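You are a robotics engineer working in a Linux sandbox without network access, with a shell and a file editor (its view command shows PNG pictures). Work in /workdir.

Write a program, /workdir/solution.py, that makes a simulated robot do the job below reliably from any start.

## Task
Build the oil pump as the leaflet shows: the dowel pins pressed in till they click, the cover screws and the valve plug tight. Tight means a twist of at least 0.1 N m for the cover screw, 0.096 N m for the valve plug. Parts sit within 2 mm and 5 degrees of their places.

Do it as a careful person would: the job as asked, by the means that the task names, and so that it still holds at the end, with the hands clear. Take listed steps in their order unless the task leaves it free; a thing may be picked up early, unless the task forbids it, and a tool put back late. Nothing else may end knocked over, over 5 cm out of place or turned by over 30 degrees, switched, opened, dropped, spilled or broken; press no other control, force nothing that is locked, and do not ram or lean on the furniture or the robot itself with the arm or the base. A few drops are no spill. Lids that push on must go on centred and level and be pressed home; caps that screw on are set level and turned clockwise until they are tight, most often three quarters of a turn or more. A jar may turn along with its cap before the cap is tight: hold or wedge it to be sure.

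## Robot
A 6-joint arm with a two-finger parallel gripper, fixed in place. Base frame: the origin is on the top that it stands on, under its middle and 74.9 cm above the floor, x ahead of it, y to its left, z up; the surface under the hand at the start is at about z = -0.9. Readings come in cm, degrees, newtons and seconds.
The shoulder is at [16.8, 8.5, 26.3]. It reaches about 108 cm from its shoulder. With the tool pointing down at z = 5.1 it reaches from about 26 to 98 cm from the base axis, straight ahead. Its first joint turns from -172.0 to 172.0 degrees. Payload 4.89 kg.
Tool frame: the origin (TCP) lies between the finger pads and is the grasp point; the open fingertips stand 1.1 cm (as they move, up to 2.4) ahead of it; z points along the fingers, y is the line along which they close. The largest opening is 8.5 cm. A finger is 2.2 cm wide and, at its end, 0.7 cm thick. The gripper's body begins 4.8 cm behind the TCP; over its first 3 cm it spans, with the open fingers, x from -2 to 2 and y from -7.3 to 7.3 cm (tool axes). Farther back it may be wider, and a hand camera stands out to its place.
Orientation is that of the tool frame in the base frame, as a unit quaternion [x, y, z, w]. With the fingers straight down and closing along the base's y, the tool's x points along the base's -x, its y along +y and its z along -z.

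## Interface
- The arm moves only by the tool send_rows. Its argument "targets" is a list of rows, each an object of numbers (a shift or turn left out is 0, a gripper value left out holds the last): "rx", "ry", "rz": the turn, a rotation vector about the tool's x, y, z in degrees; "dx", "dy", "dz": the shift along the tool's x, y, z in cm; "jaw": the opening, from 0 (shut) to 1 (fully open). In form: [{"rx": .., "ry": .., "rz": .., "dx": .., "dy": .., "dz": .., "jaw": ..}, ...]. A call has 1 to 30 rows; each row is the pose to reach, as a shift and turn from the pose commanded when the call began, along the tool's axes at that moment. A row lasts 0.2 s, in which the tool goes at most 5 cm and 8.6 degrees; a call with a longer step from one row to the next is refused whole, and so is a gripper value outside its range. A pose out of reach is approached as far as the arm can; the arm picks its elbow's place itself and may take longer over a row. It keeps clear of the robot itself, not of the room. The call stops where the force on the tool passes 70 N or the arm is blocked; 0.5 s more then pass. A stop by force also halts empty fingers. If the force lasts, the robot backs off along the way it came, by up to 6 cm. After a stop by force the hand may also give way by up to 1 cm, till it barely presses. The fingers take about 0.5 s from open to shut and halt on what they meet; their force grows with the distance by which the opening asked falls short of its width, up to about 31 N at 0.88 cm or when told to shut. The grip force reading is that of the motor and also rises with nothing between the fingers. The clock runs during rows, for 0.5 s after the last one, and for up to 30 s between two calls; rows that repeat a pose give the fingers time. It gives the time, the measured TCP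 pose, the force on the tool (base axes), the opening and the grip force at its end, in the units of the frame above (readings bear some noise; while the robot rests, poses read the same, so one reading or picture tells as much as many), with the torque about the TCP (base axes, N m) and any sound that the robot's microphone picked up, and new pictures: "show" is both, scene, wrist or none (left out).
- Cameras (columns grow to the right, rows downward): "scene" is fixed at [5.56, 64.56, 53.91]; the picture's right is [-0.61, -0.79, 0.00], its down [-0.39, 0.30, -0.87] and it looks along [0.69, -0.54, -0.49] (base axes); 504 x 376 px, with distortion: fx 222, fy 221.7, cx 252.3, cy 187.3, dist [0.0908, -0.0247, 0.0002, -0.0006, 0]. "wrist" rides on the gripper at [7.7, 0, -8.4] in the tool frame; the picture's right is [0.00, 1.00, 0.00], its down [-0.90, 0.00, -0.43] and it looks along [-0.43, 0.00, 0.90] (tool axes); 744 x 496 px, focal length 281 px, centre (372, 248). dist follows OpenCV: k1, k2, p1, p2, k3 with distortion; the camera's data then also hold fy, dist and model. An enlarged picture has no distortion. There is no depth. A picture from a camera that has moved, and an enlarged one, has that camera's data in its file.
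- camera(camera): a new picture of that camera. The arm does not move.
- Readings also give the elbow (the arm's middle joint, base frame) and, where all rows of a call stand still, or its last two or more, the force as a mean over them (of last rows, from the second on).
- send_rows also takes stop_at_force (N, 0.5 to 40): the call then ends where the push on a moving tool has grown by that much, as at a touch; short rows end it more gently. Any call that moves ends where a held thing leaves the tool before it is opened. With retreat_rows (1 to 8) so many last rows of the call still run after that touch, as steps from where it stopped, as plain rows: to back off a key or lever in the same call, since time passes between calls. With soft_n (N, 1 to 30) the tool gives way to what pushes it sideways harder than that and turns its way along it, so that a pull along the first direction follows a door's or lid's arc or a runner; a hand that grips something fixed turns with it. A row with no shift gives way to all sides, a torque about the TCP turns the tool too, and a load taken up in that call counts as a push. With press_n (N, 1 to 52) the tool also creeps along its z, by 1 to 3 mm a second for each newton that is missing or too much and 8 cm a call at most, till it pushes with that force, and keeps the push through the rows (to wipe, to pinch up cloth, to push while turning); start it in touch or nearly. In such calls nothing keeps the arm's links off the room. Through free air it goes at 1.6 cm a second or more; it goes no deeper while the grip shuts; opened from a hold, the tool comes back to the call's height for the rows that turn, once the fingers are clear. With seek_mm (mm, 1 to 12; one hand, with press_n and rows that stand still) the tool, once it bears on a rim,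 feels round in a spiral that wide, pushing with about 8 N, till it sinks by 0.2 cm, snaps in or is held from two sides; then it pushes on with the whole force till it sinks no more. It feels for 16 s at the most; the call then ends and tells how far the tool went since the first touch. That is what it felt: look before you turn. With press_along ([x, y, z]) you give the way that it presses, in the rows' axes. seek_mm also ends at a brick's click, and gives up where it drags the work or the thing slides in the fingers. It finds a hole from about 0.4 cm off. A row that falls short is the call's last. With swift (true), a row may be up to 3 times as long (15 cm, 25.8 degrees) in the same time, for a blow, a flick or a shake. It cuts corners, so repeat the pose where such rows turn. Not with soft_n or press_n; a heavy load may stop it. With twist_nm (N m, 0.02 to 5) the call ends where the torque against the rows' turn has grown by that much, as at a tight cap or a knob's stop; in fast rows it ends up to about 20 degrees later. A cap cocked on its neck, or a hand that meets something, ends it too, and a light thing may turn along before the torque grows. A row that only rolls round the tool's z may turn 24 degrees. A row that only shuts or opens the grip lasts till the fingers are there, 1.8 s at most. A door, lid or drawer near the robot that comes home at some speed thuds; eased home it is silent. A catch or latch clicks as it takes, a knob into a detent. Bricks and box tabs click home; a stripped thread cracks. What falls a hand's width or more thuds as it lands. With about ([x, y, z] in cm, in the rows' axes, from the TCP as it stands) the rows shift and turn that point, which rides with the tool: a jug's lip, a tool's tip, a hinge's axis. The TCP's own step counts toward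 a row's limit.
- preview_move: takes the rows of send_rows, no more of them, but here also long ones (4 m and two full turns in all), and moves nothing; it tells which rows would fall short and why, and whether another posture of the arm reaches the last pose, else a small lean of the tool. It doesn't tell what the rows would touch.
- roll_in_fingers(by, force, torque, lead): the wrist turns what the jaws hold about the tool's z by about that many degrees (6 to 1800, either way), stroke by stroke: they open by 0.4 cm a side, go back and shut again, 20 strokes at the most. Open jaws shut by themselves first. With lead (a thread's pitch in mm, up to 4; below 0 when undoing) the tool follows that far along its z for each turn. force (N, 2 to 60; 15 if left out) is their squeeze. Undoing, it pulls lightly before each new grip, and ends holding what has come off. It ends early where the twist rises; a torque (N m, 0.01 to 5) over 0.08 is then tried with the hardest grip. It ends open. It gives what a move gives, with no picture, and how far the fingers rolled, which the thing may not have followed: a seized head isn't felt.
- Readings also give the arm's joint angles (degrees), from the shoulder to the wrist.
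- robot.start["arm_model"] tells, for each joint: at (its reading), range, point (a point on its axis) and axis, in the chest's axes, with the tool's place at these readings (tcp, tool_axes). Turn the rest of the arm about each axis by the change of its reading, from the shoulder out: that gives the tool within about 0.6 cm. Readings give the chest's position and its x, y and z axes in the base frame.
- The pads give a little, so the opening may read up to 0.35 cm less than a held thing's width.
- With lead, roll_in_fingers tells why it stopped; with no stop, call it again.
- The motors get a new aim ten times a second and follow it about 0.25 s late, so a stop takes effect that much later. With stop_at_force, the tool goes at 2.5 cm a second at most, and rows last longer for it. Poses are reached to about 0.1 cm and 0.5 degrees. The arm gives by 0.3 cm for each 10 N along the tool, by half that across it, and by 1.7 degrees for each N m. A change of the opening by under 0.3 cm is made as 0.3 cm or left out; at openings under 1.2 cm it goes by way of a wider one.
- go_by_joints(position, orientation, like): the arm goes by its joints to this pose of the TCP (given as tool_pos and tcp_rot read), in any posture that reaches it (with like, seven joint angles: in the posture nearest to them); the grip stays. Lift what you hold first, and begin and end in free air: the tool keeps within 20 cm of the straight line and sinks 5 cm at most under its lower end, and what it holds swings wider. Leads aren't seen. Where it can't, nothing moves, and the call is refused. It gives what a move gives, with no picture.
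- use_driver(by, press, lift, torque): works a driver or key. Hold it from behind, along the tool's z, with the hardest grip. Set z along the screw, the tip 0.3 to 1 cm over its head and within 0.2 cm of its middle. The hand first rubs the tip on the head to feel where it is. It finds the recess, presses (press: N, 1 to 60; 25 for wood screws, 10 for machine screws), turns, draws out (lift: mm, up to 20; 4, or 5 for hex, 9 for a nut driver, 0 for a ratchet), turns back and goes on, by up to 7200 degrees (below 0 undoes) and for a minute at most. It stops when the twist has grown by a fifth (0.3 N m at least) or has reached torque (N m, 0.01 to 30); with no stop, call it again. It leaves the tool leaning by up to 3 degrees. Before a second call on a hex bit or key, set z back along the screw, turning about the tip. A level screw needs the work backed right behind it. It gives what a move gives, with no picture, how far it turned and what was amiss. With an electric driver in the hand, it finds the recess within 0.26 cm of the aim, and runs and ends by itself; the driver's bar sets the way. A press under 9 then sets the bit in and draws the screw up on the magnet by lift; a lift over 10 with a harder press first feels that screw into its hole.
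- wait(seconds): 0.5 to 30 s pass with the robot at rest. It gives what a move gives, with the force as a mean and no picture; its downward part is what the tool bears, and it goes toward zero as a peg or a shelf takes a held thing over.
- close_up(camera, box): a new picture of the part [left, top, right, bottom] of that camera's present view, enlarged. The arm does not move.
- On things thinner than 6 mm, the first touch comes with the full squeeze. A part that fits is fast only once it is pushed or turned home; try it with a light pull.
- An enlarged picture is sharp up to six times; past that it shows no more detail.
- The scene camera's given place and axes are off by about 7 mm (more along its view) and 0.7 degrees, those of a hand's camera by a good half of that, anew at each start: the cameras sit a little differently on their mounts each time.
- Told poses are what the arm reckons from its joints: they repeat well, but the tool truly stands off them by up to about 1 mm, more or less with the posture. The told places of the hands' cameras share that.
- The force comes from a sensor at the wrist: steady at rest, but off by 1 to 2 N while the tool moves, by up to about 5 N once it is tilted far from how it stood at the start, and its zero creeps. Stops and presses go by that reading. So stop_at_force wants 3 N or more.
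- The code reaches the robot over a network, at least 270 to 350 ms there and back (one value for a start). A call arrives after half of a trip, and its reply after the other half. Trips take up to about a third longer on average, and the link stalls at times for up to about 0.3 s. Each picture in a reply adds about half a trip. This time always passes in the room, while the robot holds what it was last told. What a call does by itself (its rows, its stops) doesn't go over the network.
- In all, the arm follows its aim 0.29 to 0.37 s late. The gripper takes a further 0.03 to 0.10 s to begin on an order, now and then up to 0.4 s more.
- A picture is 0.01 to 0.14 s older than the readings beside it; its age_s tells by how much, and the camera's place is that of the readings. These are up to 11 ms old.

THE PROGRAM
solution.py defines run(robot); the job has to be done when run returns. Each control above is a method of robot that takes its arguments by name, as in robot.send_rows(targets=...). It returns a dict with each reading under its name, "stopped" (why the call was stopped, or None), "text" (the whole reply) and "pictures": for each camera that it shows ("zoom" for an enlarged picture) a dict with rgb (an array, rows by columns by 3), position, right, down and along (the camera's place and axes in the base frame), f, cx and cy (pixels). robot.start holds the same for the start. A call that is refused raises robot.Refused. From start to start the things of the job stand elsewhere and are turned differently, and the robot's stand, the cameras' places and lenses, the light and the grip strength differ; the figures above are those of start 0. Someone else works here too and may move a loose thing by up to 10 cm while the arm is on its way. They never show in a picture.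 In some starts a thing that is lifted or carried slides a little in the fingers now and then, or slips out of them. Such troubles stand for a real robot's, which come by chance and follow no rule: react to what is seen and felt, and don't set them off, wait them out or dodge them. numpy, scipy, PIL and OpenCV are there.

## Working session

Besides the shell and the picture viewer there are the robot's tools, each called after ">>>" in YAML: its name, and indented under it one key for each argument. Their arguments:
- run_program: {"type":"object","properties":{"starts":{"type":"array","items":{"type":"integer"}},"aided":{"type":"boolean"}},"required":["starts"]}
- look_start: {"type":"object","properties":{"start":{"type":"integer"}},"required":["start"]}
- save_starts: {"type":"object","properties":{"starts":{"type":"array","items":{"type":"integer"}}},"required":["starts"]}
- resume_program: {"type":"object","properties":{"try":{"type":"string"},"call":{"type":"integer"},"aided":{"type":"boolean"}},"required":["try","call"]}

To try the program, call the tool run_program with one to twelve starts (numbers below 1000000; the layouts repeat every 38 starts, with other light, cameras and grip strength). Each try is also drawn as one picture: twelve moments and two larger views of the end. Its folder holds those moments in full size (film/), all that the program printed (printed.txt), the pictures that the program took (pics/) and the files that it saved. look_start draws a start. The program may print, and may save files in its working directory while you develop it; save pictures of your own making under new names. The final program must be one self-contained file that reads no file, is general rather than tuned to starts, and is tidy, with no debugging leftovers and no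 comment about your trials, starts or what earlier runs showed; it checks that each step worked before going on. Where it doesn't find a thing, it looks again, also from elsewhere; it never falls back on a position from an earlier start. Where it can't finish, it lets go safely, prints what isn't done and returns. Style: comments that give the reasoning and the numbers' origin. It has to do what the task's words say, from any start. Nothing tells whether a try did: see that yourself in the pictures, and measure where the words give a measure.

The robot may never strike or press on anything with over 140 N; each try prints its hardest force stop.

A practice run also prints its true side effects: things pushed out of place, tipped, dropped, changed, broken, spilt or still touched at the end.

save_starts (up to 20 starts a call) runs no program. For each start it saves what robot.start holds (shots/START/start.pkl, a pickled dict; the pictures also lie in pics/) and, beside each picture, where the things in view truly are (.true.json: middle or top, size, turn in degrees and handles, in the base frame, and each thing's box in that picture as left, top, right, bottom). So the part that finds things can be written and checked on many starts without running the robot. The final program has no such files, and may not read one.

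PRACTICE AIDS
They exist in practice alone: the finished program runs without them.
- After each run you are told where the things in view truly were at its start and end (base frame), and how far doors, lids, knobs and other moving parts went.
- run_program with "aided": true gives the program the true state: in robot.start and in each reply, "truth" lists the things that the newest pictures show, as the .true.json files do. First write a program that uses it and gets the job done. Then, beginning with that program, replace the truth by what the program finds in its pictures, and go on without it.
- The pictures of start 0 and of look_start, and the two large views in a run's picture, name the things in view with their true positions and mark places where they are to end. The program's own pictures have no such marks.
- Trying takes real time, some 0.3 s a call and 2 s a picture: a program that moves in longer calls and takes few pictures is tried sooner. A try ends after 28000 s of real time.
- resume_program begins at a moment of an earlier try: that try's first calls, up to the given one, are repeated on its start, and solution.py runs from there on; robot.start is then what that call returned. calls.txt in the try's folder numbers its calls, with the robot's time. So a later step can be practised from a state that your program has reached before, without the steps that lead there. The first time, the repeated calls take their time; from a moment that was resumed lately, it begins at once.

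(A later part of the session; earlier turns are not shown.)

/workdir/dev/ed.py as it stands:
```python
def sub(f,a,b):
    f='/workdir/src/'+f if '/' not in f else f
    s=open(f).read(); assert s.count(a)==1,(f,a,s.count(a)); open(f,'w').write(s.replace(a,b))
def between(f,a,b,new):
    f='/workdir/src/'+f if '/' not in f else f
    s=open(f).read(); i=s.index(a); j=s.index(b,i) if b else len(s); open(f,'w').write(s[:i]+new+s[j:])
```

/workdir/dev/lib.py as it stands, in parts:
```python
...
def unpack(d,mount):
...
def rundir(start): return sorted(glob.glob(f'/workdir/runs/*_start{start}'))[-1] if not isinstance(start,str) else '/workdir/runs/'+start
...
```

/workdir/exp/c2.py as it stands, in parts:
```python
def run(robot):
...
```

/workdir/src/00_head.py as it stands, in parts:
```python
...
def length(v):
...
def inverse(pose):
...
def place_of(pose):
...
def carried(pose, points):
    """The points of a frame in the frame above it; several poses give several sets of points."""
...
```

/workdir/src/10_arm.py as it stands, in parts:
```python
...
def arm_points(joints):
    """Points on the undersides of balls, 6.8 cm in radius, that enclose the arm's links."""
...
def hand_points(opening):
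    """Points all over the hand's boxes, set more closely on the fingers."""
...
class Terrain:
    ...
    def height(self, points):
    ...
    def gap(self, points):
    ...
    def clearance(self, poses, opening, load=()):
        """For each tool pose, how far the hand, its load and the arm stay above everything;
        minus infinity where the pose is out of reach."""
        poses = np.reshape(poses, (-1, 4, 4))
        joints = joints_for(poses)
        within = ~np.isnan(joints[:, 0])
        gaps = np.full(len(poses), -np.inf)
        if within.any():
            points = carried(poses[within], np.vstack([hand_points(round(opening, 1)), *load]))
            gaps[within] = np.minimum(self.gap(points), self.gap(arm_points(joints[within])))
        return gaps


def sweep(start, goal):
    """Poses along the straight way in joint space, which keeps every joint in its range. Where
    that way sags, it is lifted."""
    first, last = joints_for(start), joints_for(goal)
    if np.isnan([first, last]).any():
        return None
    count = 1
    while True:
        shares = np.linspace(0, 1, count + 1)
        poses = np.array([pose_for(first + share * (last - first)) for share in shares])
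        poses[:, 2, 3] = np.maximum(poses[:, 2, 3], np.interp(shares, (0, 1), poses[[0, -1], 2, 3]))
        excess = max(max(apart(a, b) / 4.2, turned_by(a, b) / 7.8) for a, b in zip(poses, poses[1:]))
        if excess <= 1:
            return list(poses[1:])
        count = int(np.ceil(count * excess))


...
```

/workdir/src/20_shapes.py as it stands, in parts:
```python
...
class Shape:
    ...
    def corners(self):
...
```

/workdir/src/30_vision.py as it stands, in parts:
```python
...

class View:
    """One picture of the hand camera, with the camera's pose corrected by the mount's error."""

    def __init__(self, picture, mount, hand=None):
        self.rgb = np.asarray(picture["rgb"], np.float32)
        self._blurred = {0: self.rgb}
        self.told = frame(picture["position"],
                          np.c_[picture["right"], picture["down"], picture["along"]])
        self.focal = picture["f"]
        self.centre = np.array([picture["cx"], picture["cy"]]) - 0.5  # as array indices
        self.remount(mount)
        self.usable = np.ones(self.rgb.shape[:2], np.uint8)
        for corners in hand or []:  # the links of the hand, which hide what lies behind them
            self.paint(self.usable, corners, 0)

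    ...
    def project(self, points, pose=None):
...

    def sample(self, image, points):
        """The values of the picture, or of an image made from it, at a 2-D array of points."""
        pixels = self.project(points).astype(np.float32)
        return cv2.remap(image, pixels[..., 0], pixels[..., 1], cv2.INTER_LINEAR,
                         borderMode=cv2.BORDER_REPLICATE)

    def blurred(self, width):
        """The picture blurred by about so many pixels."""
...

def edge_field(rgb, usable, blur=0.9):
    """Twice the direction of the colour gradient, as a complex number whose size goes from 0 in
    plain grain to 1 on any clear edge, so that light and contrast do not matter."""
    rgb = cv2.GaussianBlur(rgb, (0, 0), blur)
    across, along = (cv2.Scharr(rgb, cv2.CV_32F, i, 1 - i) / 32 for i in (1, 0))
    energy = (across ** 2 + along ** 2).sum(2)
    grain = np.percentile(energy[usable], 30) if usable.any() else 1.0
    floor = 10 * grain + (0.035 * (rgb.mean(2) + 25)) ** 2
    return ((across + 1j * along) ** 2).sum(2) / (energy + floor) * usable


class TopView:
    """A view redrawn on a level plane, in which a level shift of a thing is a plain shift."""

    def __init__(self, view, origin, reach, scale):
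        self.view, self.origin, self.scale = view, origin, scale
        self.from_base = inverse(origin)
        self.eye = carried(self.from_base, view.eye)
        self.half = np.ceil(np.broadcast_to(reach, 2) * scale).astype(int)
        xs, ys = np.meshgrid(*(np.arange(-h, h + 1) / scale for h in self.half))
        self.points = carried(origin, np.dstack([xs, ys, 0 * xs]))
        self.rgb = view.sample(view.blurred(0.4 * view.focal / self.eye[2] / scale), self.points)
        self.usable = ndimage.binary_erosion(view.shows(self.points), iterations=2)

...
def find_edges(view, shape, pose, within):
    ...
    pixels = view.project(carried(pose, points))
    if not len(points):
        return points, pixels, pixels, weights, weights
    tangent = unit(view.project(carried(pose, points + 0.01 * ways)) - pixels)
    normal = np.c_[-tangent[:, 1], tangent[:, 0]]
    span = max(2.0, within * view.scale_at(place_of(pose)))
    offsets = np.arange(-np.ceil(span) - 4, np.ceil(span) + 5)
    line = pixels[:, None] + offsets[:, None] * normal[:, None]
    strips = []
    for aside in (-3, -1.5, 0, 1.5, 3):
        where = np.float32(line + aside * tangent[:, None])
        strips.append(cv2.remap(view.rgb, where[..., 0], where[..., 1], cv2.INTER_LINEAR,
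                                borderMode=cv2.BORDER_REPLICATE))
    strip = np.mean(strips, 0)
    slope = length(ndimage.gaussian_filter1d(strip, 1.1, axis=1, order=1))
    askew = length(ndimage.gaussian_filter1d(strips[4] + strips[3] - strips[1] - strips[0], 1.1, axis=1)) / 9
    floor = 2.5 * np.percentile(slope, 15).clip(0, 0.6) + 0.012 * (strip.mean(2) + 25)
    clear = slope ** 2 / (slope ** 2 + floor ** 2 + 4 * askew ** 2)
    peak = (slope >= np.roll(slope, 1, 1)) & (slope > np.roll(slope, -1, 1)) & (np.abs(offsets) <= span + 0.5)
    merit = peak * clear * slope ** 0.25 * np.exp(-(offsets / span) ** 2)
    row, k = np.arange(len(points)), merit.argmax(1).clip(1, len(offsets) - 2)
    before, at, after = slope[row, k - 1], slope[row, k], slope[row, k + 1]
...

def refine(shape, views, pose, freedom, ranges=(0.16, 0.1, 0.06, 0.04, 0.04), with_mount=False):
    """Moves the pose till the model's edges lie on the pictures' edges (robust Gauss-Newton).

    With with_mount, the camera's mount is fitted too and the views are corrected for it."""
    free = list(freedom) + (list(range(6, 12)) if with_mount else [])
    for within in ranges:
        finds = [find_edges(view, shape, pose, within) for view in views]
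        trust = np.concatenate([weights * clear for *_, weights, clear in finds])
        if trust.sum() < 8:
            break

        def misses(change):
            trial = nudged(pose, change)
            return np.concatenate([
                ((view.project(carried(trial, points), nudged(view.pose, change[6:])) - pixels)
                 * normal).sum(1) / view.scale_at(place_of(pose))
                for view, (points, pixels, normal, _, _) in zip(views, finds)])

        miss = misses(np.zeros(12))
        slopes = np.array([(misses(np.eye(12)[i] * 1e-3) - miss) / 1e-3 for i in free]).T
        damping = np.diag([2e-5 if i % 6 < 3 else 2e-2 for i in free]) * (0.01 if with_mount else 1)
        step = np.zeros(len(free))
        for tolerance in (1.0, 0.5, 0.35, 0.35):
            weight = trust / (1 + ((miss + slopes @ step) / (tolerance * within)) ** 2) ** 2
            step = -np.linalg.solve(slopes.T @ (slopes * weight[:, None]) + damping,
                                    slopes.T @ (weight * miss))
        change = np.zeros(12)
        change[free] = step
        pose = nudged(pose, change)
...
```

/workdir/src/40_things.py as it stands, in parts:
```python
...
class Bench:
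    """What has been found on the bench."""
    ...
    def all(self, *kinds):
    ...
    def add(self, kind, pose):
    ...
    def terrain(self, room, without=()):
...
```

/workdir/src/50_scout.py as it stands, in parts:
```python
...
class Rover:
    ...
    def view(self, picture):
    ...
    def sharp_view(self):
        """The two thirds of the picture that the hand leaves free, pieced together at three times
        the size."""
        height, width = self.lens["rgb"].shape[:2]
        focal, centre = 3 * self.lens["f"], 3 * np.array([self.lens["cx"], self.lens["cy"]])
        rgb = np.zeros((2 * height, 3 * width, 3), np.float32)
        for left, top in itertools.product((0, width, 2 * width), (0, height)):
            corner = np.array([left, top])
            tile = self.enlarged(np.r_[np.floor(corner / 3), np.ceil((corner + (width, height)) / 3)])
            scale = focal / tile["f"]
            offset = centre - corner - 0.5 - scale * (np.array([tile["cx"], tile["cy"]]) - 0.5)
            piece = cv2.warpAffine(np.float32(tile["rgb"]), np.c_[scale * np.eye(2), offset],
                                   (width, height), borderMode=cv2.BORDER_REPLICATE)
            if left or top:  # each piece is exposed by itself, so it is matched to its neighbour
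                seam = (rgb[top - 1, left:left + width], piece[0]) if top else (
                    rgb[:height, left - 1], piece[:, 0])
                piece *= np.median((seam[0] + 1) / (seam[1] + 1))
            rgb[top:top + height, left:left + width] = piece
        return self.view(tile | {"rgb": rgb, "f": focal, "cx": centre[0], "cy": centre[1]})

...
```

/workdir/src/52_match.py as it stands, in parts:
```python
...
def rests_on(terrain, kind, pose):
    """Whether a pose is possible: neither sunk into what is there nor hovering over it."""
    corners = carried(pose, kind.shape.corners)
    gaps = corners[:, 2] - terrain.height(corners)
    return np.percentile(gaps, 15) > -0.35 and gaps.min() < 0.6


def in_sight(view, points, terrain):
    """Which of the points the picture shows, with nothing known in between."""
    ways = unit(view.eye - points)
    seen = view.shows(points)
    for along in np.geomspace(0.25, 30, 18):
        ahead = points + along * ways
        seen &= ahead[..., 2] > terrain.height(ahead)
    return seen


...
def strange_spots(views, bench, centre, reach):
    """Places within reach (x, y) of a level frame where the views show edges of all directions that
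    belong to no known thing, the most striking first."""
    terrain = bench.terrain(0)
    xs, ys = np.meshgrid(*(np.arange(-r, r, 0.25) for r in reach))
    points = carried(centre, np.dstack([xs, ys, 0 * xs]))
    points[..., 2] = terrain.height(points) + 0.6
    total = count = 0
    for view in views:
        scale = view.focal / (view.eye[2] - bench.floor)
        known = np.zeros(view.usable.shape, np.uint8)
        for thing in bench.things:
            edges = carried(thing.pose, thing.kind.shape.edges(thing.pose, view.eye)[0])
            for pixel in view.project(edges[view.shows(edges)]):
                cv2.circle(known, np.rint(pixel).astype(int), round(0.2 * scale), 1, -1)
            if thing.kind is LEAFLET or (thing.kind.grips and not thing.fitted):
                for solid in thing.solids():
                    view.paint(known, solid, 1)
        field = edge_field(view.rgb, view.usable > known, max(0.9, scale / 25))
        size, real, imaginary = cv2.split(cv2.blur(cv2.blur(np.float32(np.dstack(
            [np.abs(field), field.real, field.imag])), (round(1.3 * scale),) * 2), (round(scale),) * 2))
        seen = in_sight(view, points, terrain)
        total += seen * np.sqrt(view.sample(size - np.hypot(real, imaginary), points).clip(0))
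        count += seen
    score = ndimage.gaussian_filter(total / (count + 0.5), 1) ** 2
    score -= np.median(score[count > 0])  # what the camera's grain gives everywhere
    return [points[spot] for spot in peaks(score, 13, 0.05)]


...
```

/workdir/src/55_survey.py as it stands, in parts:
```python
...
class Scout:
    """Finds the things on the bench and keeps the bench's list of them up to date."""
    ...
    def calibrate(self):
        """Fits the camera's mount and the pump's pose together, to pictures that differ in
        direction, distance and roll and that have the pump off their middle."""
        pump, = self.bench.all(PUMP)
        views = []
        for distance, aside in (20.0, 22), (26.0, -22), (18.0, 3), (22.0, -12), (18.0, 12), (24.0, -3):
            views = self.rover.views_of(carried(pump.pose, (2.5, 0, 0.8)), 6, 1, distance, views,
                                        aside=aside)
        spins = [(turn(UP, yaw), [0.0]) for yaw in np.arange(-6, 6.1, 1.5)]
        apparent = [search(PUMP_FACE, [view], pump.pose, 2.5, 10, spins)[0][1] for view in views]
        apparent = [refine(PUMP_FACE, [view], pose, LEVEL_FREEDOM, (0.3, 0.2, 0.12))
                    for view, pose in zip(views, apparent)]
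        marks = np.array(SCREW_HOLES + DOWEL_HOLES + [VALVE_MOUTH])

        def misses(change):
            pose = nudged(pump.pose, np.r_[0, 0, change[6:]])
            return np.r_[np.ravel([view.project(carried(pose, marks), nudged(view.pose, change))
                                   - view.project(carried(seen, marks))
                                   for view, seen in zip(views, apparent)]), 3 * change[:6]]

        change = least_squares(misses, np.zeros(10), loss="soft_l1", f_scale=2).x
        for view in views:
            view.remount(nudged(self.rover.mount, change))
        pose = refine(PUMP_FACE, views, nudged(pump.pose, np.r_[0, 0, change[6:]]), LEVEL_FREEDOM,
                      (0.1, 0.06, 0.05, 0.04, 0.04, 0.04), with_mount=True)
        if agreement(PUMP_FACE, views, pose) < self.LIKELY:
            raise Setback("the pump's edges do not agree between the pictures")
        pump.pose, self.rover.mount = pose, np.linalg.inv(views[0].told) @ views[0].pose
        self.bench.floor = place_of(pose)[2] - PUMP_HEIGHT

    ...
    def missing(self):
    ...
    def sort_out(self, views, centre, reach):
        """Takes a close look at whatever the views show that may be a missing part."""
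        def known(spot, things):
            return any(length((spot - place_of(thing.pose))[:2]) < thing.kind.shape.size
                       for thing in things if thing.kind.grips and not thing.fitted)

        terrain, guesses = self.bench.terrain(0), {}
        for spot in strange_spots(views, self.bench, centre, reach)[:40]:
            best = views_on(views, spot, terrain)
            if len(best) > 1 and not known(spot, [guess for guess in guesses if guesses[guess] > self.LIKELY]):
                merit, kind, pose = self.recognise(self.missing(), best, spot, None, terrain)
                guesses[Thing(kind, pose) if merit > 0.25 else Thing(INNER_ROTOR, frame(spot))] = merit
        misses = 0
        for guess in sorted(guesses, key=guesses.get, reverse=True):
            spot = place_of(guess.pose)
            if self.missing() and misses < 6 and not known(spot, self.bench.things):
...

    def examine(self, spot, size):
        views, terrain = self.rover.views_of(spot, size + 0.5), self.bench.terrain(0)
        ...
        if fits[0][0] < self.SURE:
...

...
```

>>> run_program:
  starts: [13,26,75,0]

```text
start 13: the program ran to its end; ended at 276 s after 210 calls; force stops 0; side effects: none; picture: runs/032_start13/film.png
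truly, at the start (base frame, cm): outer rotor middle [72.9, -20.6, 3.3], turned -157.0 degrees; inner rotor middle [59.7, -32.7, 2.1], turned -87.0 degrees; pump cover middle [74.6, -37.9, 0.7], turned 156.0 degrees; relief plunger middle [43.6, -23.7, 1.1], turned -16.0 degrees; relief spring middle [35.3, -20.2, -0.1], turned -94.0 degrees; dowel pin middle [50.7, -11.0, -0.3], turned -82.0 degrees; cover screw middle [39.6, -3.3, -0.3], turned -103.0 degrees; cover screw middle [46.1, -33.3, -0.3], turned -35.0 degrees; cover screw middle [36.0, -24.6, 0.1], turned 169.0 degrees; valve plug middle [21.7, -33.3, 0.3], turned -42.0 degrees; stubby screwdriver middle [34.4, -40.2, 4.9], turned -92.0 degrees; screwdriver stand middle [34.5, -39.8, 1.4], turned 173.0 degrees; leaflet middle [37.3, -58.2, 12.5], turned 174.0 degrees; screw block middle [23.4, -19.2, 0.1], turned 176.0 degrees
truly, at the end (base frame, cm): outer rotor middle [72.9, -20.6, 3.3], turned -157.0 degrees; inner rotor middle [59.7, -32.7, 2.1], turned -87.0 degrees; pump cover middle [74.6, -37.9, 0.7], turned 156.0 degrees; relief plunger middle [43.6, -23.7, 1.1], turned -16.0 degrees; relief spring middle [35.3, -20.2, -0.1], turned -94.0 degrees; cover screw middle [46.1, -33.3, -0.3], turned -35.0 degrees; cover screw middle [36.0, -24.6, 0.1], turned 169.0 degrees; valve plug middle [21.7, -33.3, 0.3], turned -42.0 degrees; stubby screwdriver middle [34.4, -40.2, 4.9], turned -92.0 degrees; screwdriver stand middle [34.5, -39.8, 1.4], turned 173.0 degrees; screw block middle [23.4, -19.2, 0.1], turned 176.0 degrees; leaflet middle [37.3, -58.2, 12.5], turned 174.0 degrees; rotor block middle [69.1, -20.8, 0.7], turned -177.0 degrees

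start 26: the program did not end by itself; ended at 98 s after 95 calls; force stops 0; side effects: none; picture: runs/032_start26/film.png
truly, at the start (base frame, cm): outer rotor middle [33.2, -82.3, 3.1], turned 95.0 degrees; inner rotor middle [36.9, -44.8, 1.6], turned -45.0 degrees; pump cover middle [19.6, -68.9, 0.5], turned -75.0 degrees; relief plunger middle [54.3, -51.1, 0.0], turned -177.0 degrees; relief spring middle [53.4, -58.8, 0.1], turned 113.0 degrees; dowel pin middle [29.3, -55.6, -0.6], turned 104.0 degrees; dowel pin middle [49.3, -55.5, -0.6], turned -124.0 degrees; cover screw middle [49.1, -61.3, -0.6], turned 94.0 degrees; cover screw middle [25.0, -31.4, -0.6], turned -178.0 degrees; cover screw middle [20.3, -58.9, -0.6], turned 75.0 degrees; valve plug middle [56.8, -36.9, 0.1], turned 97.0 degrees; stubby screwdriver middle [23.6, -39.8, 4.6], turned -141.0 degrees; screw block middle [42.0, -34.0, -0.1], turned 84.0 degrees; screwdriver stand middle [23.9, -39.6, 1.1], turned 124.0 degrees
truly, at the end (base frame, cm): outer rotor middle [33.2, -82.3, 3.1], turned 95.0 degrees; inner rotor middle [36.9, -44.8, 1.6], turned -45.0 degrees; pump cover middle [19.6, -68.9, 0.5], turned -75.0 degrees; relief plunger middle [54.3, -51.1, 0.0], turned -177.0 degrees; relief spring middle [53.4, -58.8, 0.1], turned 113.0 degrees; dowel pin middle [29.3, -55.6, -0.6], turned 104.0 degrees; dowel pin middle [49.3, -55.5, -0.6], turned -124.0 degrees; cover screw middle [49.1, -61.3, -0.6], turned 94.0 degrees; cover screw middle [25.0, -31.4, -0.6], turned -178.0 degrees; cover screw middle [20.3, -58.9, -0.6], turned 75.0 degrees; valve plug middle [56.8, -36.9, 0.1], turned 97.0 degrees; stubby screwdriver middle [23.6, -39.8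, 4.6], turned -141.0 degrees; screw block middle [42.0, -34.0, -0.1], turned 84.0 degrees; screwdriver stand middle [23.9, -39.6, 1.1], turned 124.0 degrees; rotor block middle [34.1, -78.6, 0.5], turned 75.0 degrees

start 75: the program ran to its end; ended at 316 s after 243 calls; force stops 0; side effects: none; picture: runs/032_start75/film.png
truly, at the start (base frame, cm): outer rotor middle [44.7, -77.7, 3.2], turned 106.0 degrees; inner rotor middle [55.0, -54.9, 0.4], turned -52.0 degrees; pump cover middle [26.8, -60.6, 0.6], turned 100.0 degrees; relief spring middle [31.0, -26.4, 0.2], turned 176.0 degrees; dowel pin middle [43.6, -46.4, 0.4], turned 26.0 degrees; dowel pin middle [49.2, -14.2, -0.4], turned 46.0 degrees; cover screw middle [38.6, -48.6, 0.0], turned 130.0 degrees; cover screw middle [67.1, -25.5, -0.4], turned 103.0 degrees; valve plug middle [36.5, -24.3, 0.2], turned -44.0 degrees; stubby screwdriver middle [30.4, -35.5, 4.8], turned -175.0 degrees; screwdriver stand middle [30.7, -35.5, 1.3], turned 90.0 degrees; leaflet middle [7.4, -63.4, 12.4], turned 80.0 degrees; screw block middle [46.2, -28.0, 0.0], turned 91.0 degrees; rotor block middle [44.9, -73.9, 0.6], turned 86.0 degrees
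truly, at the end (base frame, cm): outer rotor middle [44.7, -77.7, 3.2], turned 106.0 degrees; inner rotor middle [55.0, -54.9, 0.4], turned -52.0 degrees; pump cover middle [26.8, -60.6, 0.6], turned 100.0 degrees; dowel pin middle [43.6, -46.4, 0.4], turned 26.0 degrees; cover screw middle [55.7, -22.8, -0.4], turned 12.0 degrees; cover screw middle [38.6, -48.6, 0.0], turned 130.0 degrees; valve plug middle [36.5, -24.3, 0.2], turned -44.0 degrees; stubby screwdriver middle [30.4, -35.5, 4.8], turned -175.0 degrees; screwdriver stand middle [30.7, -35.5, 1.3], turned 90.0 degrees; screw block middle [46.2, -28.0, 0.0], turned 91.0 degrees; rotor block middle [44.9, -73.9, 0.6], turned 86.0 degrees; leaflet middle [7.4, -63.4, 12.4], turned 80.0 degrees

start 0: the program did not end by itself; ended at 106 s after 93 calls; force stops 0; side effects: none; picture: runs/032_start0/film.png
truly, at the start (base frame, cm): outer rotor middle [73.5, -28.9, 3.2], turned 143.0 degrees; inner rotor middle [46.1, -8.0, 2.0], turned -86.0 degrees; pump cover middle [58.0, -32.4, 0.6], turned 138.0 degrees; relief plunger middle [30.5, 8.3, 0.1], turned -161.0 degrees; relief spring middle [40.3, 1.8, 0.2], turned 131.0 degrees; dowel pin middle [60.7, 2.5, -0.5], turned -45.0 degrees; cover screw middle [55.8, 28.5, -0.5], turned 174.0 degrees; cover screw middle [31.1, 21.6, -0.5], turned -179.0 degrees; cover screw middle [28.3, 19.6, -0.5], turned 87.0 degrees; valve plug middle [53.3, 16.6, 0.2], turned -84.0 degrees; leaflet middle [32.8, -36.0, 12.4], turned 143.0 degrees; stubby screwdriver middle [33.5, -3.5, 4.7], turned -123.0 degrees; screwdriver stand middle [33.7, -3.2, 1.2], turned 142.0 degrees
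truly, at the end (base frame, cm): outer rotor middle [73.5, -28.9, 3.2], turned 143.0 degrees; inner rotor middle [46.1, -8.0, 2.0], turned -86.0 degrees; pump cover middle [58.0, -32.4, 0.6], turned 138.0 degrees; relief plunger middle [30.5, 8.3, 0.1], turned -161.0 degrees; relief spring middle [40.3, 1.8, 0.2], turned 131.0 degrees; dowel pin middle [60.7, 2.5, -0.5], turned -45.0 degrees; dowel pin middle [64.7, -8.9, 0.0], turned 41.0 degrees; cover screw middle [31.1, 21.6, -0.5], turned -179.0 degrees; cover screw middle [28.3, 19.6, -0.5], turned 87.0 degrees; valve plug middle [53.3, 16.6, 0.2], turned -84.0 degrees; stubby screwdriver middle [33.5, -3.5, 4.7], turned -123.0 degrees; screw block middle [42.2, 9.2, 0.0], turned 130.0 degrees; screwdriver stand middle [33.7, -3.2, 1.2], turned 142.0 degrees; rotor block middle [71.4, -25.8, 0.6], turned 123.0 degrees
```

```bash
cd /workdir && for k in 13 26 75 0; do echo == $k; cut -c1-220 runs/032_start$k/log.txt; tail -n 8 runs/032_start$k/printed.txt; done
```

```text
== 13
[43 61] calibrated [ 48.58 -21.79   5.31] first [-0.13  0.2   0.21] t0.0 h0 y-0.4 [-0.18  0.02 -0.94] [ 0.14  0.05 -0.22] [0.74 0.78 0.72 0.76 0.78 0.78]
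[92 95] sort_out (55, 36) ['outer rotor', 'inner rotor', 'dowel pin', 'cover', 'cover screw', 'relief plunger', 'relief spring', 'valve plug']
[101 138]  examine [26.1 13.2 -4.9] [(0.84, 'valve plug')] [26.14 13.2  -4.97] t0.1 h-51 y-158.4
[110 154]  examine [-27.2  13.9  -6. ] [(0.73, 'cover')] [-27.21  13.86  -5.92] t0.1 h143 y-20.8
[120 165]  examine [-24.2  -2.7  -2. ] [(0.86, 'outer rotor')] [-24.18  -2.68  -1.95] t0.1 h34 y-117.3
[129 176]  examine [-6.8 -1.7 -4.8] [(0.8, 'dowel pin')] [-6.85 -1.8  -4.79] t89.6 h-166 y-166.4
[138 186]  examine [-11.8  10.2  -3.1] [(0.77, 'inner rotor')] [-11.82  10.19  -3.05] t0.1 h28 y-173.2
[147 198]  examine [13.3 -0.7 -5.3] [(0.5, 'relief spring'), (0.39, 'dowel pin')] [13.33 -0.74 -5.42] t93.2 h-1 y177.8
[156 210]  examine [ -1.3 -10.6  -5.6] [(0.88, 'dowel pin')] [ -1.4  -10.89  -5.61] t89.5 h-178 y-177.9
[165 219]  examine [ 4.9  2.3 -4.2] [(0.88, 'relief plunger')] [ 4.88  2.26 -4.21] t0.2 h-66 y-176.4
[174 229]  examine [ 0.   0.  -0.6] [(0.05, 'cover screw'), (0.03, 'cover screw')] NOTHING
[183 239]  examine [ 1.7 11.7 -5.7] [(0.66, 'cover screw')] [ 1.74 11.67 -5.64] t80.0 h26 y23.6
[192 250]  examine [ 10.2 -17.8  -5.7] [(0.7, 'cover screw')] [ 10.17 -17.91  -5.61] t80.4 h-41 y-46.7
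[201 263]  examine [-14.5   3.9  -5.8] [(0.0, 'cover screw'), (0.0, 'cover screw')] NOTHING
[210 275]  examine [12.5  3.7 -5.4] [(0.0, 'cover screw'), (0.66, 'cover screw')] [12.34  3.58 -5.15] t108.8 h-7 y173.6
[210 275]   still missing []
[210 275] cpu 44.108779227
== 26
[46 59] calibrated [ 38.48 -59.06   5.06] first [0.28 0.81 0.46] t0.0 h0 y0.1 [0.33 0.39 0.2 ] [ 0.14 -0.02  0.06] [0.69 0.78 0.72 0.73 0.76 0.69]
[95 95] sort_out (55, 36) ['outer rotor', 'inner rotor', 'dowel pin', 'cover', 'cover screw', 'relief plunger', 'relief spring', 'valve plug']
== 75
[50 62] calibrated [ 45.64 -53.41   5.23] first [0.12 0.44 0.29] t0.0 h0 y-2.8 [-0.26  0.4   0.16] [0.41 0.4  0.2 ] [0.57 0.57 0.61 0.54 0.56 0.47]
[98 99] sort_out (55, 36) ['outer rotor', 'inner rotor', 'dowel pin', 'cover', 'cover screw', 'relief plunger', 'relief spring', 'valve plug']
[107 143]  examine [26.7 14.  -5.1] [(0.73, 'relief spring')] [27.09 14.28 -4.93] t0.7 h2 y-90.8
[116 155]  examine [28.8  8.4 -5.3] [(0.66, 'valve plug')] [29.16  8.6  -5.04] t1.2 h-18 y-74.3
[126 167]  examine [-7.4 17.8 -5.9] [(0.55, 'cover'), (0.56, 'cover')] [-7.   18.22 -6.01] t1.3 h-30 y9.0
[135 184]  examine [-24.7   1.1  -1.8] [(0.79, 'outer rotor')] [-24.38   1.16  -1.9 ] t0.5 h49 y-57.0
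[144 196]  examine [ 6.6  1.9 -4.7] [(0.68, 'dowel pin')] [ 6.93  1.89 -4.85] t90.2 h25 y-149.0
[153 206]  examine [ 7.2 -3.8 -4.9] [(0.33, 'relief plunger'), (0.15, 'dowel pin')] NOTHING
[162 218]  examine [-0.4 -0.2 -0.5] [(0.24, 'dowel pin'), (0.2, 'relief plunger')] NOTHING
[171 229]  examine [-0.4 -0.2 -0.5] [(0.24, 'dowel pin'), (0.21, 'relief plunger')] NOTHING
[180 240]  examine [-0.3 -0.2 -0.4] [(0.22, 'dowel pin'), (0.23, 'dowel pin')] NOTHING
[189 251]  examine [ -0.9 -11.4  -5.4] [(0.61, 'inner rotor')] [-1.62 -9.53 -4.89] t89.4 h-52 y-102.7
[198 262]  examine [-1.6 -4.3 -4.2] [(0.69, 'relief plunger')] [-1.19 -4.05 -4.2 ] t0.6 h85 y-90.8
[207 272]  examine [ 8.8  6.1 -4.9] [(0.38, 'dowel pin'), (0.38, 'dowel pin')] NOTHING
[216 283]  examine [ 26.6 -21.8  -5.5] [(0.61, 'cover screw')] [ 27.59 -21.99  -5.65] t81.0 h-111 y-110.8
[225 294]  examine [38.3 -4.1 -5.7] [(0.78, 'dowel pin')] [39.13 -4.21 -5.7 ] t92.0 h42 y-138.7
[234 305]  examine [ 29.8 -10.8  -5.5] [(0.61, 'cover screw')] [ 30.43 -10.61  -5.7 ] t80.9 h-166 y-171.4
[243 315]  examine [ 4.8  7.  -5.4] [(0.16, 'cover screw'), (0.6, 'cover screw')] [ 4.76  6.85 -5.16] t52.9 h-140 y-140.8
[243 315]   still missing []
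[243 315] cpu 59.511420752
== 0
[40 62] calibrated [ 57.77 -10.73   5.13] first [0.44 0.63 0.39] t0.0 h0 y-2.2 [ 0.28 -0.09  0.48] [0.12 0.13 0.02] [0.77 0.75 0.8  0.79 0.82 0.79]
[93 102] sort_out (55, 36) ['outer rotor', 'inner rotor', 'dowel pin', 'cover', 'cover screw', 'relief plunger', 'relief spring', 'valve plug']
```

```bash
cd /workdir && free -m; dmesg 2>/dev/null | grep -i -E "oom|killed" | tail -3; cat /sys/fs/cgroup/memory.max 2>/dev/null; ls -la runs/032_start26 runs/032_start26/d; cat runs/032_start26/printed.txt | head; cat >> dev/lib.py <<'E'
KINDS={k.name:k for k in list(globals().values()) if isinstance(k,Kind)}
def unpack2(d):
    return unpack(d|dict(rgb=cv2.imdecode(d['rgb'],1),usable=cv2.imdecode(d['usable'],0)),d['mount'])
def mkbench(d):
    b=Bench(); b.floor=d['floor']; b.unseen=d['unseen']
    for n,p,f in d['things']: b.add(KINDS[n],p).fitted=f
    return b
def load(start,pat,i=0):
    d=pickle.load(open(sorted(glob.glob(rundir(start)+f'/d/*{pat}.pkl'))[i],'rb'))
    if 'views' in d: d['views']=[unpack2(x) for x in d['views']]
    d['bench']=mkbench(d); return d
E
cat > dev/s9.py <<'E'
exec(open('/workdir/dev/lib.py').read())
import resource,cProfile,pstats
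d=load(int(sys.argv[1]),'sort')
class R: bench=d['bench']
sc=Scout(R); sc.bench_tint=d['tint']
sc.examine=lambda spot,size: print(carried(inverse(R.bench.pump),spot).round(0),round(size,1),end='; ') or True
cProfile.run("sc.sort_out(d['views'],d['centre'],d['reach'])",'/tmp/prof'); pstats.Stats('/tmp/prof').sort_stats('cumtime').print_stats(12)
print(resource.getrusage(0).ru_maxrss/1e3)
E
python3 dev/s9.py 26 | cut -c1-900 | grep -v '^$'
```

```text
               total        used        free      shared  buff/cache   available
Mem:            3984         371        3565          13         268        3613
Swap:              0           0           0
runs/032_start26:
total 1320
drwxr-xr-x  5 agent agent    4096 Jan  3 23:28 .
drwxr-xr-x 48 agent agent    4096 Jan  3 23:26 ..
-rw-r--r--  1 agent agent    1899 Jan  1  1970 calls.txt
drwxr-xr-x  2 agent agent    4096 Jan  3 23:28 d
drwxr-xr-x  2 agent agent    4096 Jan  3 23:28 film
-rw-r--r--  1 agent agent 1242102 Jan  1  1970 film.png
-rw-r--r--  1 agent agent     290 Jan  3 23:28 log.txt
drwxr-xr-x  2 agent agent    4096 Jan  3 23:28 pics
-rw-r--r--  1 agent agent       0 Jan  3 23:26 printed.txt
-rw-r--r--  1 agent agent   74568 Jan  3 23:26 solution.py

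runs/032_start26/d:
total 3996
drwxr-xr-x 2 agent agent    4096 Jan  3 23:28 .
drwxr-xr-x 5 agent agent    4096 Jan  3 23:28 ..
-rw-r--r-- 1 agent agent 4081836 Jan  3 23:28 0095_sort.pkl
[  2. -15.  -5.] 1.2; [-12.  18.  -6.] 4.8; [-24.   3.  -2.] 2.7; [ 3.  9. -6.] 1.1; [ 3.  9. -6.] 1.1; [ 24. -16.  -5.] 1.5; [  5. -10.  -6.] 1.1; [-1. 18. -6.] 1.2; [ -1. -11.  -6.] 1.2; [ 0. -0. -1.] 4.8; [ 10. -15.  -5.] 1.2; [ 8. -4. -5.] 1.1; [27. 16. -6.] 1.2; [14.  4. -5.] 2.8; [ 6.  0. -2.] 2.8; [32. -4. -4.] 2.8; [-3.  9. -5.] 2.8; [-17.  -6.  -5.] 2.8; Sun Jan  3 23:32:41 2027    /tmp/prof
         8417992 function calls (8411925 primitive calls) in 21.015 seconds
   Ordered by: cumulative time
   List reduced from 375 to 12 due to restriction <12>
   ncalls  tottime  percall  cumtime  percall filename:lineno(function)
        1    0.000    0.000   21.015   21.015 {built-in method builtins.exec}
        1    0.000    0.000   21.015   21.015 <string>:1(<module>)
        1    0.002    0.002   21.015   21.015 /workdir/src/55_survey.py:199(sort_out)
       19    0.006    0.000   18.952    0.997 /workdir/src/55_survey.py:186(recognise)
      152    0.020    0.000   18.877    0.124 /workdir/src/52_match.py:30(best_fit)
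      152    2.239    0.015   10.685    0.070 /workdir/src/30_vision.py:113(search)
      156    0.118    0.001    6.757    0.043 /workdir/src/30_vision.py:195(refine)
     3702    1.128    0.000    6.604    0.002 /workdir/src/30_vision.py:156(find_edges)
     6592    2.212    0.000    3.670    0.001 /workdir/src/20_shapes.py:109(edges)
   242248    2.315    0.000    2.315    0.000 {method 'reduce' of 'numpy.ufunc' objects}
        1    0.082    0.082    1.975    1.975 /workdir/src/52_match.py:78(strange_spots)
      598    0.362    0.001    1.953    0.003 /workdir/src/30_vision.py:71(edge_field)
938.348
```

```bash
cd /workdir && python3 - <<'E'
exec(open('dev/ed.py').read())
f='30_vision.py'
sub(f,'''np.asarray(picture["rgb"], np.float32)
        self._blurred = {0: self.rgb}
''','''np.ascontiguousarray(picture["rgb"], np.uint8)
        self._pyramid = [self.rgb]
''')
between(f,'    def sample(','def edge_field','''    def sample(self, image, points, shrunk=1):
        """The values of the picture, or of an image made from it, at a 2-D array of points."""
        return values_at(image, self.project(points) / shrunk)

    def colours(self, points, spacing):
        """The colours at points that lie so many pixels apart, each a mean over about as many."""
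        halvings = max(0, round(np.log2(spacing)))
        while len(self._pyramid) <= halvings:
            self._pyramid.append(cv2.pyrDown(self._pyramid[-1]))
        return self.sample(self._pyramid[halvings], points, 2 ** halvings)


''')
sub(f,'class View:','''def values_at(image, pixels):
    return np.float32(cv2.remap(image, np.float32(pixels), None, cv2.INTER_LINEAR,
                                borderMode=cv2.BORDER_REPLICATE))


class View:''')
between(f,'    rgb = cv2.GaussianBlur(rgb, (0, 0), blur)','class TopView','''    energy = field = brightness = 0
    for channel in cv2.split(rgb):
        channel = cv2.GaussianBlur(np.float32(channel), (0, 0), blur)
        slope = (cv2.Scharr(channel, -1, 1, 0) + 1j * cv2.Scharr(channel, -1, 0, 1)) / 32
        energy += np.abs(slope) ** 2
        field += slope ** 2
        brightness += channel / 3
    grain = float(np.percentile(energy[usable], 30)) if usable.any() else 1.0
    return field / (energy + 10 * grain + (0.035 * (brightness + 25)) ** 2) * usable


''')
sub(f,'view.sample(view.blurred(0.4 * view.focal / self.eye[2] / scale), self.points)','view.colours(self.points, view.focal / length(self.eye) / scale)')
between(f,'    strips = []\n','    strip = np.mean','''    strips = [values_at(view.rgb, line + aside * tangent[:, None]) for aside in (-3, -1.5, 0, 1.5, 3)]
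''')
sub(f,'''0.04, 0.04), with_mount=False):
    """Moves the pose till the model's edges lie on the pictures' edges (robust Gauss-Newton).

''','''0.04, 0.04), stiffness=1.0,
           with_mount=False):
    """Moves the pose till the model's edges lie on the pictures' edges (robust Gauss-Newton).

    A high stiffness leaves as it is what the pictures hardly tell, like the depth in a single one.
''')
sub(f,'* (0.01 if with_mount else 1)','* stiffness')
sub('55_survey.py','0.04), with_mount=True)','0.04), stiffness=0.01, with_mount=True)')
sub('55_survey.py','(20.0, 22), (26.0, -22), (18.0, 3), (22.0, -12), (18.0, 12), (24.0, -3):','(42.0, -5), (20.0, 22), (22.0, -22), (16.0, 3), (18.0, -12), (17.0, 12), (40.0, 5):')
sub('50_scout.py','3 * width, 3), np.float32)','3 * width, 3), np.uint8)')
sub('50_scout.py','(seam[0] + 1) /','(seam[0] + 1.0) /')
sub('50_scout.py','left + width] = piece','left + width] = np.minimum(piece + 0.5, 255)')
between('10_arm.py','        within = ~np.isnan(joints[:, 0])','def sweep','''        within = np.flatnonzero(~np.isnan(joints[:, 0]))
        points = np.vstack([hand_points(round(opening, 1)), *load])
        gaps = np.full(len(poses), -np.inf)
        for first in range(0, len(within), 50):
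            some = within[first:first + 50]
            gaps[some] = np.minimum(self.gap(carried(poses[some], points)),
                                    self.gap(arm_points(joints[some])))
        return gaps


''')
between('52_match.py','    corners = carried(pose, kind.shape.corners)\n    gaps','def in_sight','''    corners = carried(pose, kind.shape.corners)
    core = corners + 0.3 * (corners.mean(0) - corners) * (1, 1, 0)
    return np.percentile(core[:, 2] - terrain.height(core), 10) > -0.35 and terrain.gap(corners) < 0.6


''')
between('55_survey.py','        misses = 0\n','    def examine','''        in_vain = []
        for guess in sorted(guesses, key=guesses.get, reverse=True):
            spot = place_of(guess.pose)
            if not self.missing() or len(in_vain) == 6:
                break
            if not known(spot, self.bench.things) and all(length(spot - other) > 1.5 for other in in_vain):
                with suppress(Setback):
                    if not self.examine(spot, guess.kind.shape.size):
                        in_vain.append(spot)

''')
sub('52_match.py','''    score -= np.median(score[count > 0])  # what the camera's grain gives everywhere
''','''    score -= np.median(score[count > 0])  # what the camera's grain gives everywhere
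    score[length((points - place_of(bench.pump))[..., :2]) < 2.3] = 0  # the ports in the pocket
''')
E
python3 dev/s9.py 26 | cut -c1-900 | grep -v '^$' | (head -2; tail -1); grep -h -i snap runs/02*/printed.txt | head -3; cat exp/e21.py | head -50; grep -h -i -E "turned|twist" runs/02[3-6]*/printed.txt | head -8; cat exp/e20.py | head -40
```

```text
[  2. -15.  -5.] 1.2; [-12.  18.  -6.] 4.8; [-24.   3.  -2.] 2.7; [ 3.  9. -6.] 1.1; [ 3.  9. -6.] 1.1; [ 24. -16.  -5.] 1.5; [  5. -10.  -6.] 1.1; [-1. 18. -6.] 1.2; [ -1. -11.  -6.] 1.2; [ 0. -0. -1.] 4.8; [ 8. -4. -5.] 1.1; [ 10. -15.  -5.] 1.2; [14.  4. -5.] 2.8; [ 6.  0. -2.] 2.8; [27. 16. -5.] 2.8; [32. -4. -4.] 2.8; [-3.  9. -5.] 2.8; [-17.  -6.  -5.] 2.8; Sun Jan  3 23:34:06 2027    /tmp/prof
         8388287 function calls (8382220 primitive calls) in 22.264 seconds
push 6 [3.21 1.5  2.8 ] [-2.2, 0.4, 8.9] [0.11, 0.02, 0.01] 0.79 30.5 heard: snap
def run(robot):
    a=resume(robot); P=a.P
    rows(a,[{'jaw':.36}]+[{'rz':-20.*i} for i in range(1,7)]); a.jaw(0)
    out=[]
    for d in [2]*20+[4]*14:
        r=rows(a,[{'rz':d}]*2); out.append(f"{r['joint angles'][-1]}:{r['wrist_torque'][2]}{r.get('heard','')}/{r['opening']}")
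        if r.get('heard'): break
    print(' '.join(out),r['ft_force'],r['opening']); truth(a,'valve plug')
    a.jaw(3.2); lift(a,20)
    res=[]
    for x,y,z in ((30.5,8.3,2.7),(25.7,13.4,2.0),(9,-25,2.),(14,-30,2.),(30,0,2.),(25,-15,2)):
        o=[]
        for yaw in range(0,360,45):
            T=hand_down((x,y,z),yaw); R=[]
            for p in (hand_down((x*1.6,y*1.6,25),180),hand_down((x*1.6,y*1.6,25),(yaw+180)/2),hand_down((x*1.6,y*1.6,25),yaw),moved(T,(0,0,23)),T):
                st=inverse(a.aim)@p; R.append(dict(zip(('dx','dy','dz','rx','ry','rz'),map(float,np.r_[place_of(st),turn_vector(st)]))))
            r=robot.preview_move(targets=R); o.append(r['text'][:150]); res.append(((x,y,z,yaw),r))
    pickle.dump(res,open('prev.pkl','wb'))
drive [ 0.09  3.73 10.99] [-0.5, -0.4, -1.6] [0.05, -0.03, 0.0] 3.17 30.5 turned: 827.0
{'stopped': None, 'time': 516.5, 'turned': 827.0}
drive [ 0.02  3.9  10.78] [0.6, -0.2, -1.7] [0.03, 0.11, -0.01] 3.17 30.2 turned: 926.0
{'stopped': None, 'time': 580.1, 'turned': 926.0}
drive [-0.03  3.76 10.13] [-0.1, -0.1, 0.5] [-0.03, -0.01, -0.01] 3.17 30.6 turned: 475.0 | stopped: the twist has grown
{'stopped': 'the twist has grown', 'time': 628.4, 'turned': 475.0}
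drive 0.2 [-0.03  3.81 10.11] [0.2, -1.0, 0.2] [0.15, 0.03, 0.0] 3.17 30.5 turned: 2.0 | stopped: the twist has grown
drive 0.12 [-0.05  3.82 10.11] [0.2, -0.1, 0.4] [0.02, 0.05, -0.02] 3.17 31.3 turned: 2.0 | stopped: the twist has grown
def run(robot):
    a=resume(robot); P=a.P
    S=carried(P,SCREWS[0]); top=1.1
    for k,tq in enumerate((.2,.12,.3,.45,.7,1.0,1.5)):
        T=hand_down(S+(0,0,top+.6+9.4),180)
        travel(a,T,17); t=a.reply['time']
        r=a.note(robot.use_driver(by=200,press=10 if tq<.4 else 20,lift=4,torque=tq)); a.aim=a.pose; say(a,f'drive {tq}'); print(r['time']-t,r['joint angles'][-1],axis_of(a.pose)); snap(a,f'b{k}',carried(a.pose,(0,0,9)),6); truth(a,'cover screw')
        if r.get('heard'): break
```

```bash
cd /workdir && python3 dev/s9.py 26 | tail -1; for f in e17 e18 e19; do echo "# $f"; cut -c1-260 exp/$f.py; done; grep -h -E "^push" runs/022*/printed.txt | head -14; head -c 900 runs/026_start0/printed.txt; echo; grep -h -E "^drive" runs/025*/printed.txt
```

```text
422.928
# e17
def run(robot):
    a=resume(robot); P=a.P; D=DOWELS[0]; yaw=heading(P[:3,:3]@D)
    T=hand_down(carried(P,D)+(0,0,.7+tip(.77)),yaw); travel(a,moved(T,(0,0,2)),10,jaw=2); a.go(T,step=.3,stop_at_force=5); a.jaw(0)
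    for k in range(1,9):
        a.send([moved(T,(0,0,-.2*k))]*2); say(a,f'push {k}')
        if carried(inverse(P),place_of(a.pose))[2]<2.6: break
    truth(a,'dowel pin'); a.aim=a.pose; a.send([a.aim]); a.jaw(2); lift(a,4); truth(a,'dowel pin')
    p=locate(a,'CV',[58.4,-31.9,-.9],ups(360,3),LEVEL_FREEDOM,15,((150,0),(100,45),(170,10)))
    G=hand_down(carried(p,(.28,0,1.3+tip(2.8))),180); travel(a,moved(G,(0,0,3)),jaw=4.2); a.go(G,step=1); a.jaw(0)
    held=inverse(a.pose)@p; T=P@inverse(held); travel(a,moved(T,(0,0,2.2)))
    a.go(moved(T,(0,0,-.4)),step=.15,stop_at_force=8); say(a,'insert'); print('expected',place_of(inverse(P)@T)); a.jaw(4.2); lift(a,3); truth(a,'pump cover')
    p=locate(a,'sc',[55.8,28.5,-.5],lies(360,9),ROUND_FREEDOM,5)
    held=pick_lying(a,p,50,.9,1.1,name='s0')
    T=upright(held,heading(P[:3,:3]@SCREWS[0]),carried(P,SCREWS[0]+(0,0,.63)),1.1)
    travel(a,moved(T,(0,0,.5))); snap(a,'s1',place_of(a.pose@held),6); a.go(moved(T,(0,0,-1.5)),step=.15,stop_at_force=4); say(a,'insert'); print('depth',place_of(T)[2]-place_of(a.pose)[2])
    a.jaw(2.2); truth(a,'cover screw'); lift(a,3)
    W=P@frame(TOWER)
    for n,c,h,w,nm in (('PL',[30.5,8.3,.1],1.0,1.4,'relief plunger'),('SP',[40.3,1.8,.13],1.05,1.18,'relief spring'),('PG',[53.3,16.6,.15],1.03,1.9,'valve plug')):
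        p=locate(a,n,c,ups(60 if n=='PG' else 1,5),LEVEL_FREEDOM if n=='PG' else [3,4,5],7,((130,25),(100,45),(60,15)) if n!='SP' else ((130,25),(110,45),(120,35)))
        y=130 if n!='PG' else 130+wrap(heading(p[:3,0])-130,60)
        if n=='SP': y=40
        G=hand_down(place_of(p)+(0,0,h-(.8 if n!='SP' else .4)+tip(w)),y); travel(a,moved(G,(0,0,3)),jaw=w+1.2); a.go(G,step=.4,stop_at_force=5); a.jaw(0); say(a,'grip')
        held=inverse(a.pose)@p; held[1,3]=0
        T=upright(held,150,place_of(W),h); travel(a,moved(T,(0,0,.5)),20); snap(a,n+'1',place_of(a.pose@held),6)
        a.go(moved(T,(0,0,-1.15)),step=.15,stop_at_force=4); say(a,'insert'); print('depth',place_of(T)[2]-place_of(a.pose)[2])
        if n=='PG': snap(a,n+'2',place_of(W),6); truth(a,nm); break
        a.jaw(w+1.2); snap(a,n+'2',place_of(W),6); travel(a,look_pose(place_of(W),150,22,19),10); snap(a,n+'3',place_of(W),6); truth(a,nm)
# e18
def curve(a,steps):
    out=[]
    for d in steps:
        r=rows(a,[{'rz':d}]*2); out.append(f"{r['joint angles'][-1]}:{r['wrist_torque'][2]}{r.get('heard','')}")
        if abs(r['wrist_torque'][2])>.3: break
    print(' '.join(out),r['ft_force'],r['opening'])
def run(robot):
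    a=resume(robot); P=a.P; W=P@frame(TOWER); t=a.reply['time']
    for k in range(20):
        r=rows(a,[{'jaw':0}]+[{'rz':20.*i} for i in range(1,7)],twist_nm=.08); 
        print(k,carried(inverse(P),r['tool_pos']).round(2),r['ft_force'],r['wrist_torque'][2],r['opening'],r['joint angles'][-1],(r['stopped'] or '')[:20],r.get('heard'))
        if r['stopped'] or r['opening']<.8: break
        rows(a,[{'jaw':.36}]+[{'rz':-20.*i} for i in range(1,7)])
    print(a.reply['time']-t); truth(a,'valve plug'); snap(a,'r',place_of(W),6)
    curve(a,[1]*8+[3]*6); truth(a,'valve plug'); a.aim=a.pose; a.send([a.aim]); a.jaw(3.2); lift(a,5)
    G=hand_down((33.65,-3.3,-.92+10.1),150); travel(a,moved(G,(0,0,5)),20,jaw=5.5); a.go(G,step=.5,stop_at_force=5); snap(a,'H0',carried(a.pose,(0,0,3)),14); a.jaw(0); say(a,'grip'); snap(a,'H1',carried(a.pose,(0,0,3)),14)
    a.go(moved(G,(0,0,6)),step=.5,stop_at_force=12); say(a,'lift'); snap(a,'H2',carried(a.pose,(0,0,3)),14); snap(a,'H3',carried(a.pose,(0,0,8)),5)
# e19
def run(robot):
    a=resume(robot); P=a.P
    S=carried(P,SCREWS[0]); top=1.72
    for k in range(6):
        T=hand_down(S+(0,0,top+.6+9.4),180)
        travel(a,T,21 if k==0 else 17); snap(a,f'a{k}',carried(a.pose,(0,0,9)),6); t=a.reply['time']
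        r=a.note(robot.use_driver(by=3000,press=10,lift=4,torque=.2)); a.aim=a.pose; say(a,'drive'); print(r['time']-t,r['joint angles'][-1],axis_of(a.pose)); snap(a,f'b{k}',carried(a.pose,(0,0,9)),6); truth(a,'cover screw')
        print({k:v for k,v in r.items() if k not in('text','truth','pictures','chest axes','chest position','elbow','joint angles','tool_pos','tcp_rot','ft_force','wrist_torque','opening','finger_force')})
        if r['stopped']: break
push 1 [3.26 1.5  3.11] [-1.0, 0.9, 5.2] [0.06, 0.08, 0.0] 0.79 30.7 
push 2 [3.26 1.51 3.03] [-2.3, 1.3, 8.9] [0.05, 0.06, 0.01] 0.79 31.0 
push 3 [3.26 1.51 3.02] [-3.4, 1.3, 13.9] [0.13, 0.1, 0.0] 0.79 30.7 
push 4 [3.25 1.52 3.02] [-4.7, 1.8, 18.7] [0.14, 0.14, 0.0] 0.79 30.5 
push 5 [3.17 1.48 2.86] [-4.5, 2.2, 20.4] [0.04, 0.07, 0.01] 0.79 31.1 
push 6 [3.15 1.46 2.69] [-3.1, 0.4, 19.3] [0.11, 0.03, 0.02] 0.79 30.6 
push 7 [3.13 1.47 2.48] [-3.1, 0.6, 19.8] [0.04, -0.01, 0.02] 0.79 30.7 
10.4:0.47/1.91 12.3:0.55/1.94 14.3:0.5/2.02 16.3:0.46/2.05 18.4:0.43/2.05 20.6:0.4/2.09 22.5:0.36/2.12 24.5:0.35/2.12 26.2:0.37/2.16 28.3:0.33/2.16 30.5:0.32/2.16 32.6:0.29/2.16 34.9:0.28/2.2 36.5:0.24/2.2 38.8:0.23/2.2 40.8:0.19/2.2 42.8:0.19/2.16 44.8:0.16/2.16 47.0:0.13/2.16 49.0:0.1/2.16 53.0:0.02/2.12 57.2:0.0/2.05 61.1:-0.05/2.02 65.2:-0.03/1.91 68.5:0.34/1.91 72.3:0.55/1.94 76.2:0.47/2.05 80.3:0.44/2.09 84.4:0.39/2.12 88.6:0.35/2.16 92.7:0.31/2.16 96.6:0.25/2.2 101.0:0.2/2.2 105.1:0.16/2.16 [0.3, -0.9, -0.5] 2.16
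   truth valve plug [8.03 0.01 1.12] yaw -220 tilt 0

drive 0.2 [-0.03  3.81 10.11] [0.2, -1.0, 0.2] [0.15, 0.03, 0.0] 3.17 30.5 turned: 2.0 | stopped: the twist has grown
drive 0.12 [-0.05  3.82 10.11] [0.2, -0.1, 0.4] [0.02, 0.05, -0.02] 3.17 31.3 turned: 2.0 | stopped: the twist has grown
drive 0.3 [ 0.01  3.78 10.11] [-0.6, -1.1, 0.6] [0.12, -0.08, 0.0] 3.17 30.2 turned: 2.0 | stopped: the twist has grown
drive 0.45 [-0.09  3.72 10.05] [0.0, -0.6, 0.6] [0.1, -0.02, -0.02] 3.13 29.4 turned: 2.0 | stopped: the twist has grown
drive 0.7 [ 0.09  3.69 10.04] [-0.6, 0.5, 0.0] [0.0, -0.02, -0.76] 3.13 29.9 turned: 99.0 | stopped: the twist has grown
drive 1.0 [-0.02  3.74 10.03] [0.3, -1.3, 0.3] [0.15, -0.08, -0.02] 3.17 30.4 turned: 2.0 | stopped: the twist has grown
drive 1.5 [-0.01  3.67  9.99] [0.0, -0.1, -1.7] [0.06, -0.05, -0.01] 3.35 30.7 turned: 1.0 | stopped: the grip bears no more twist
```

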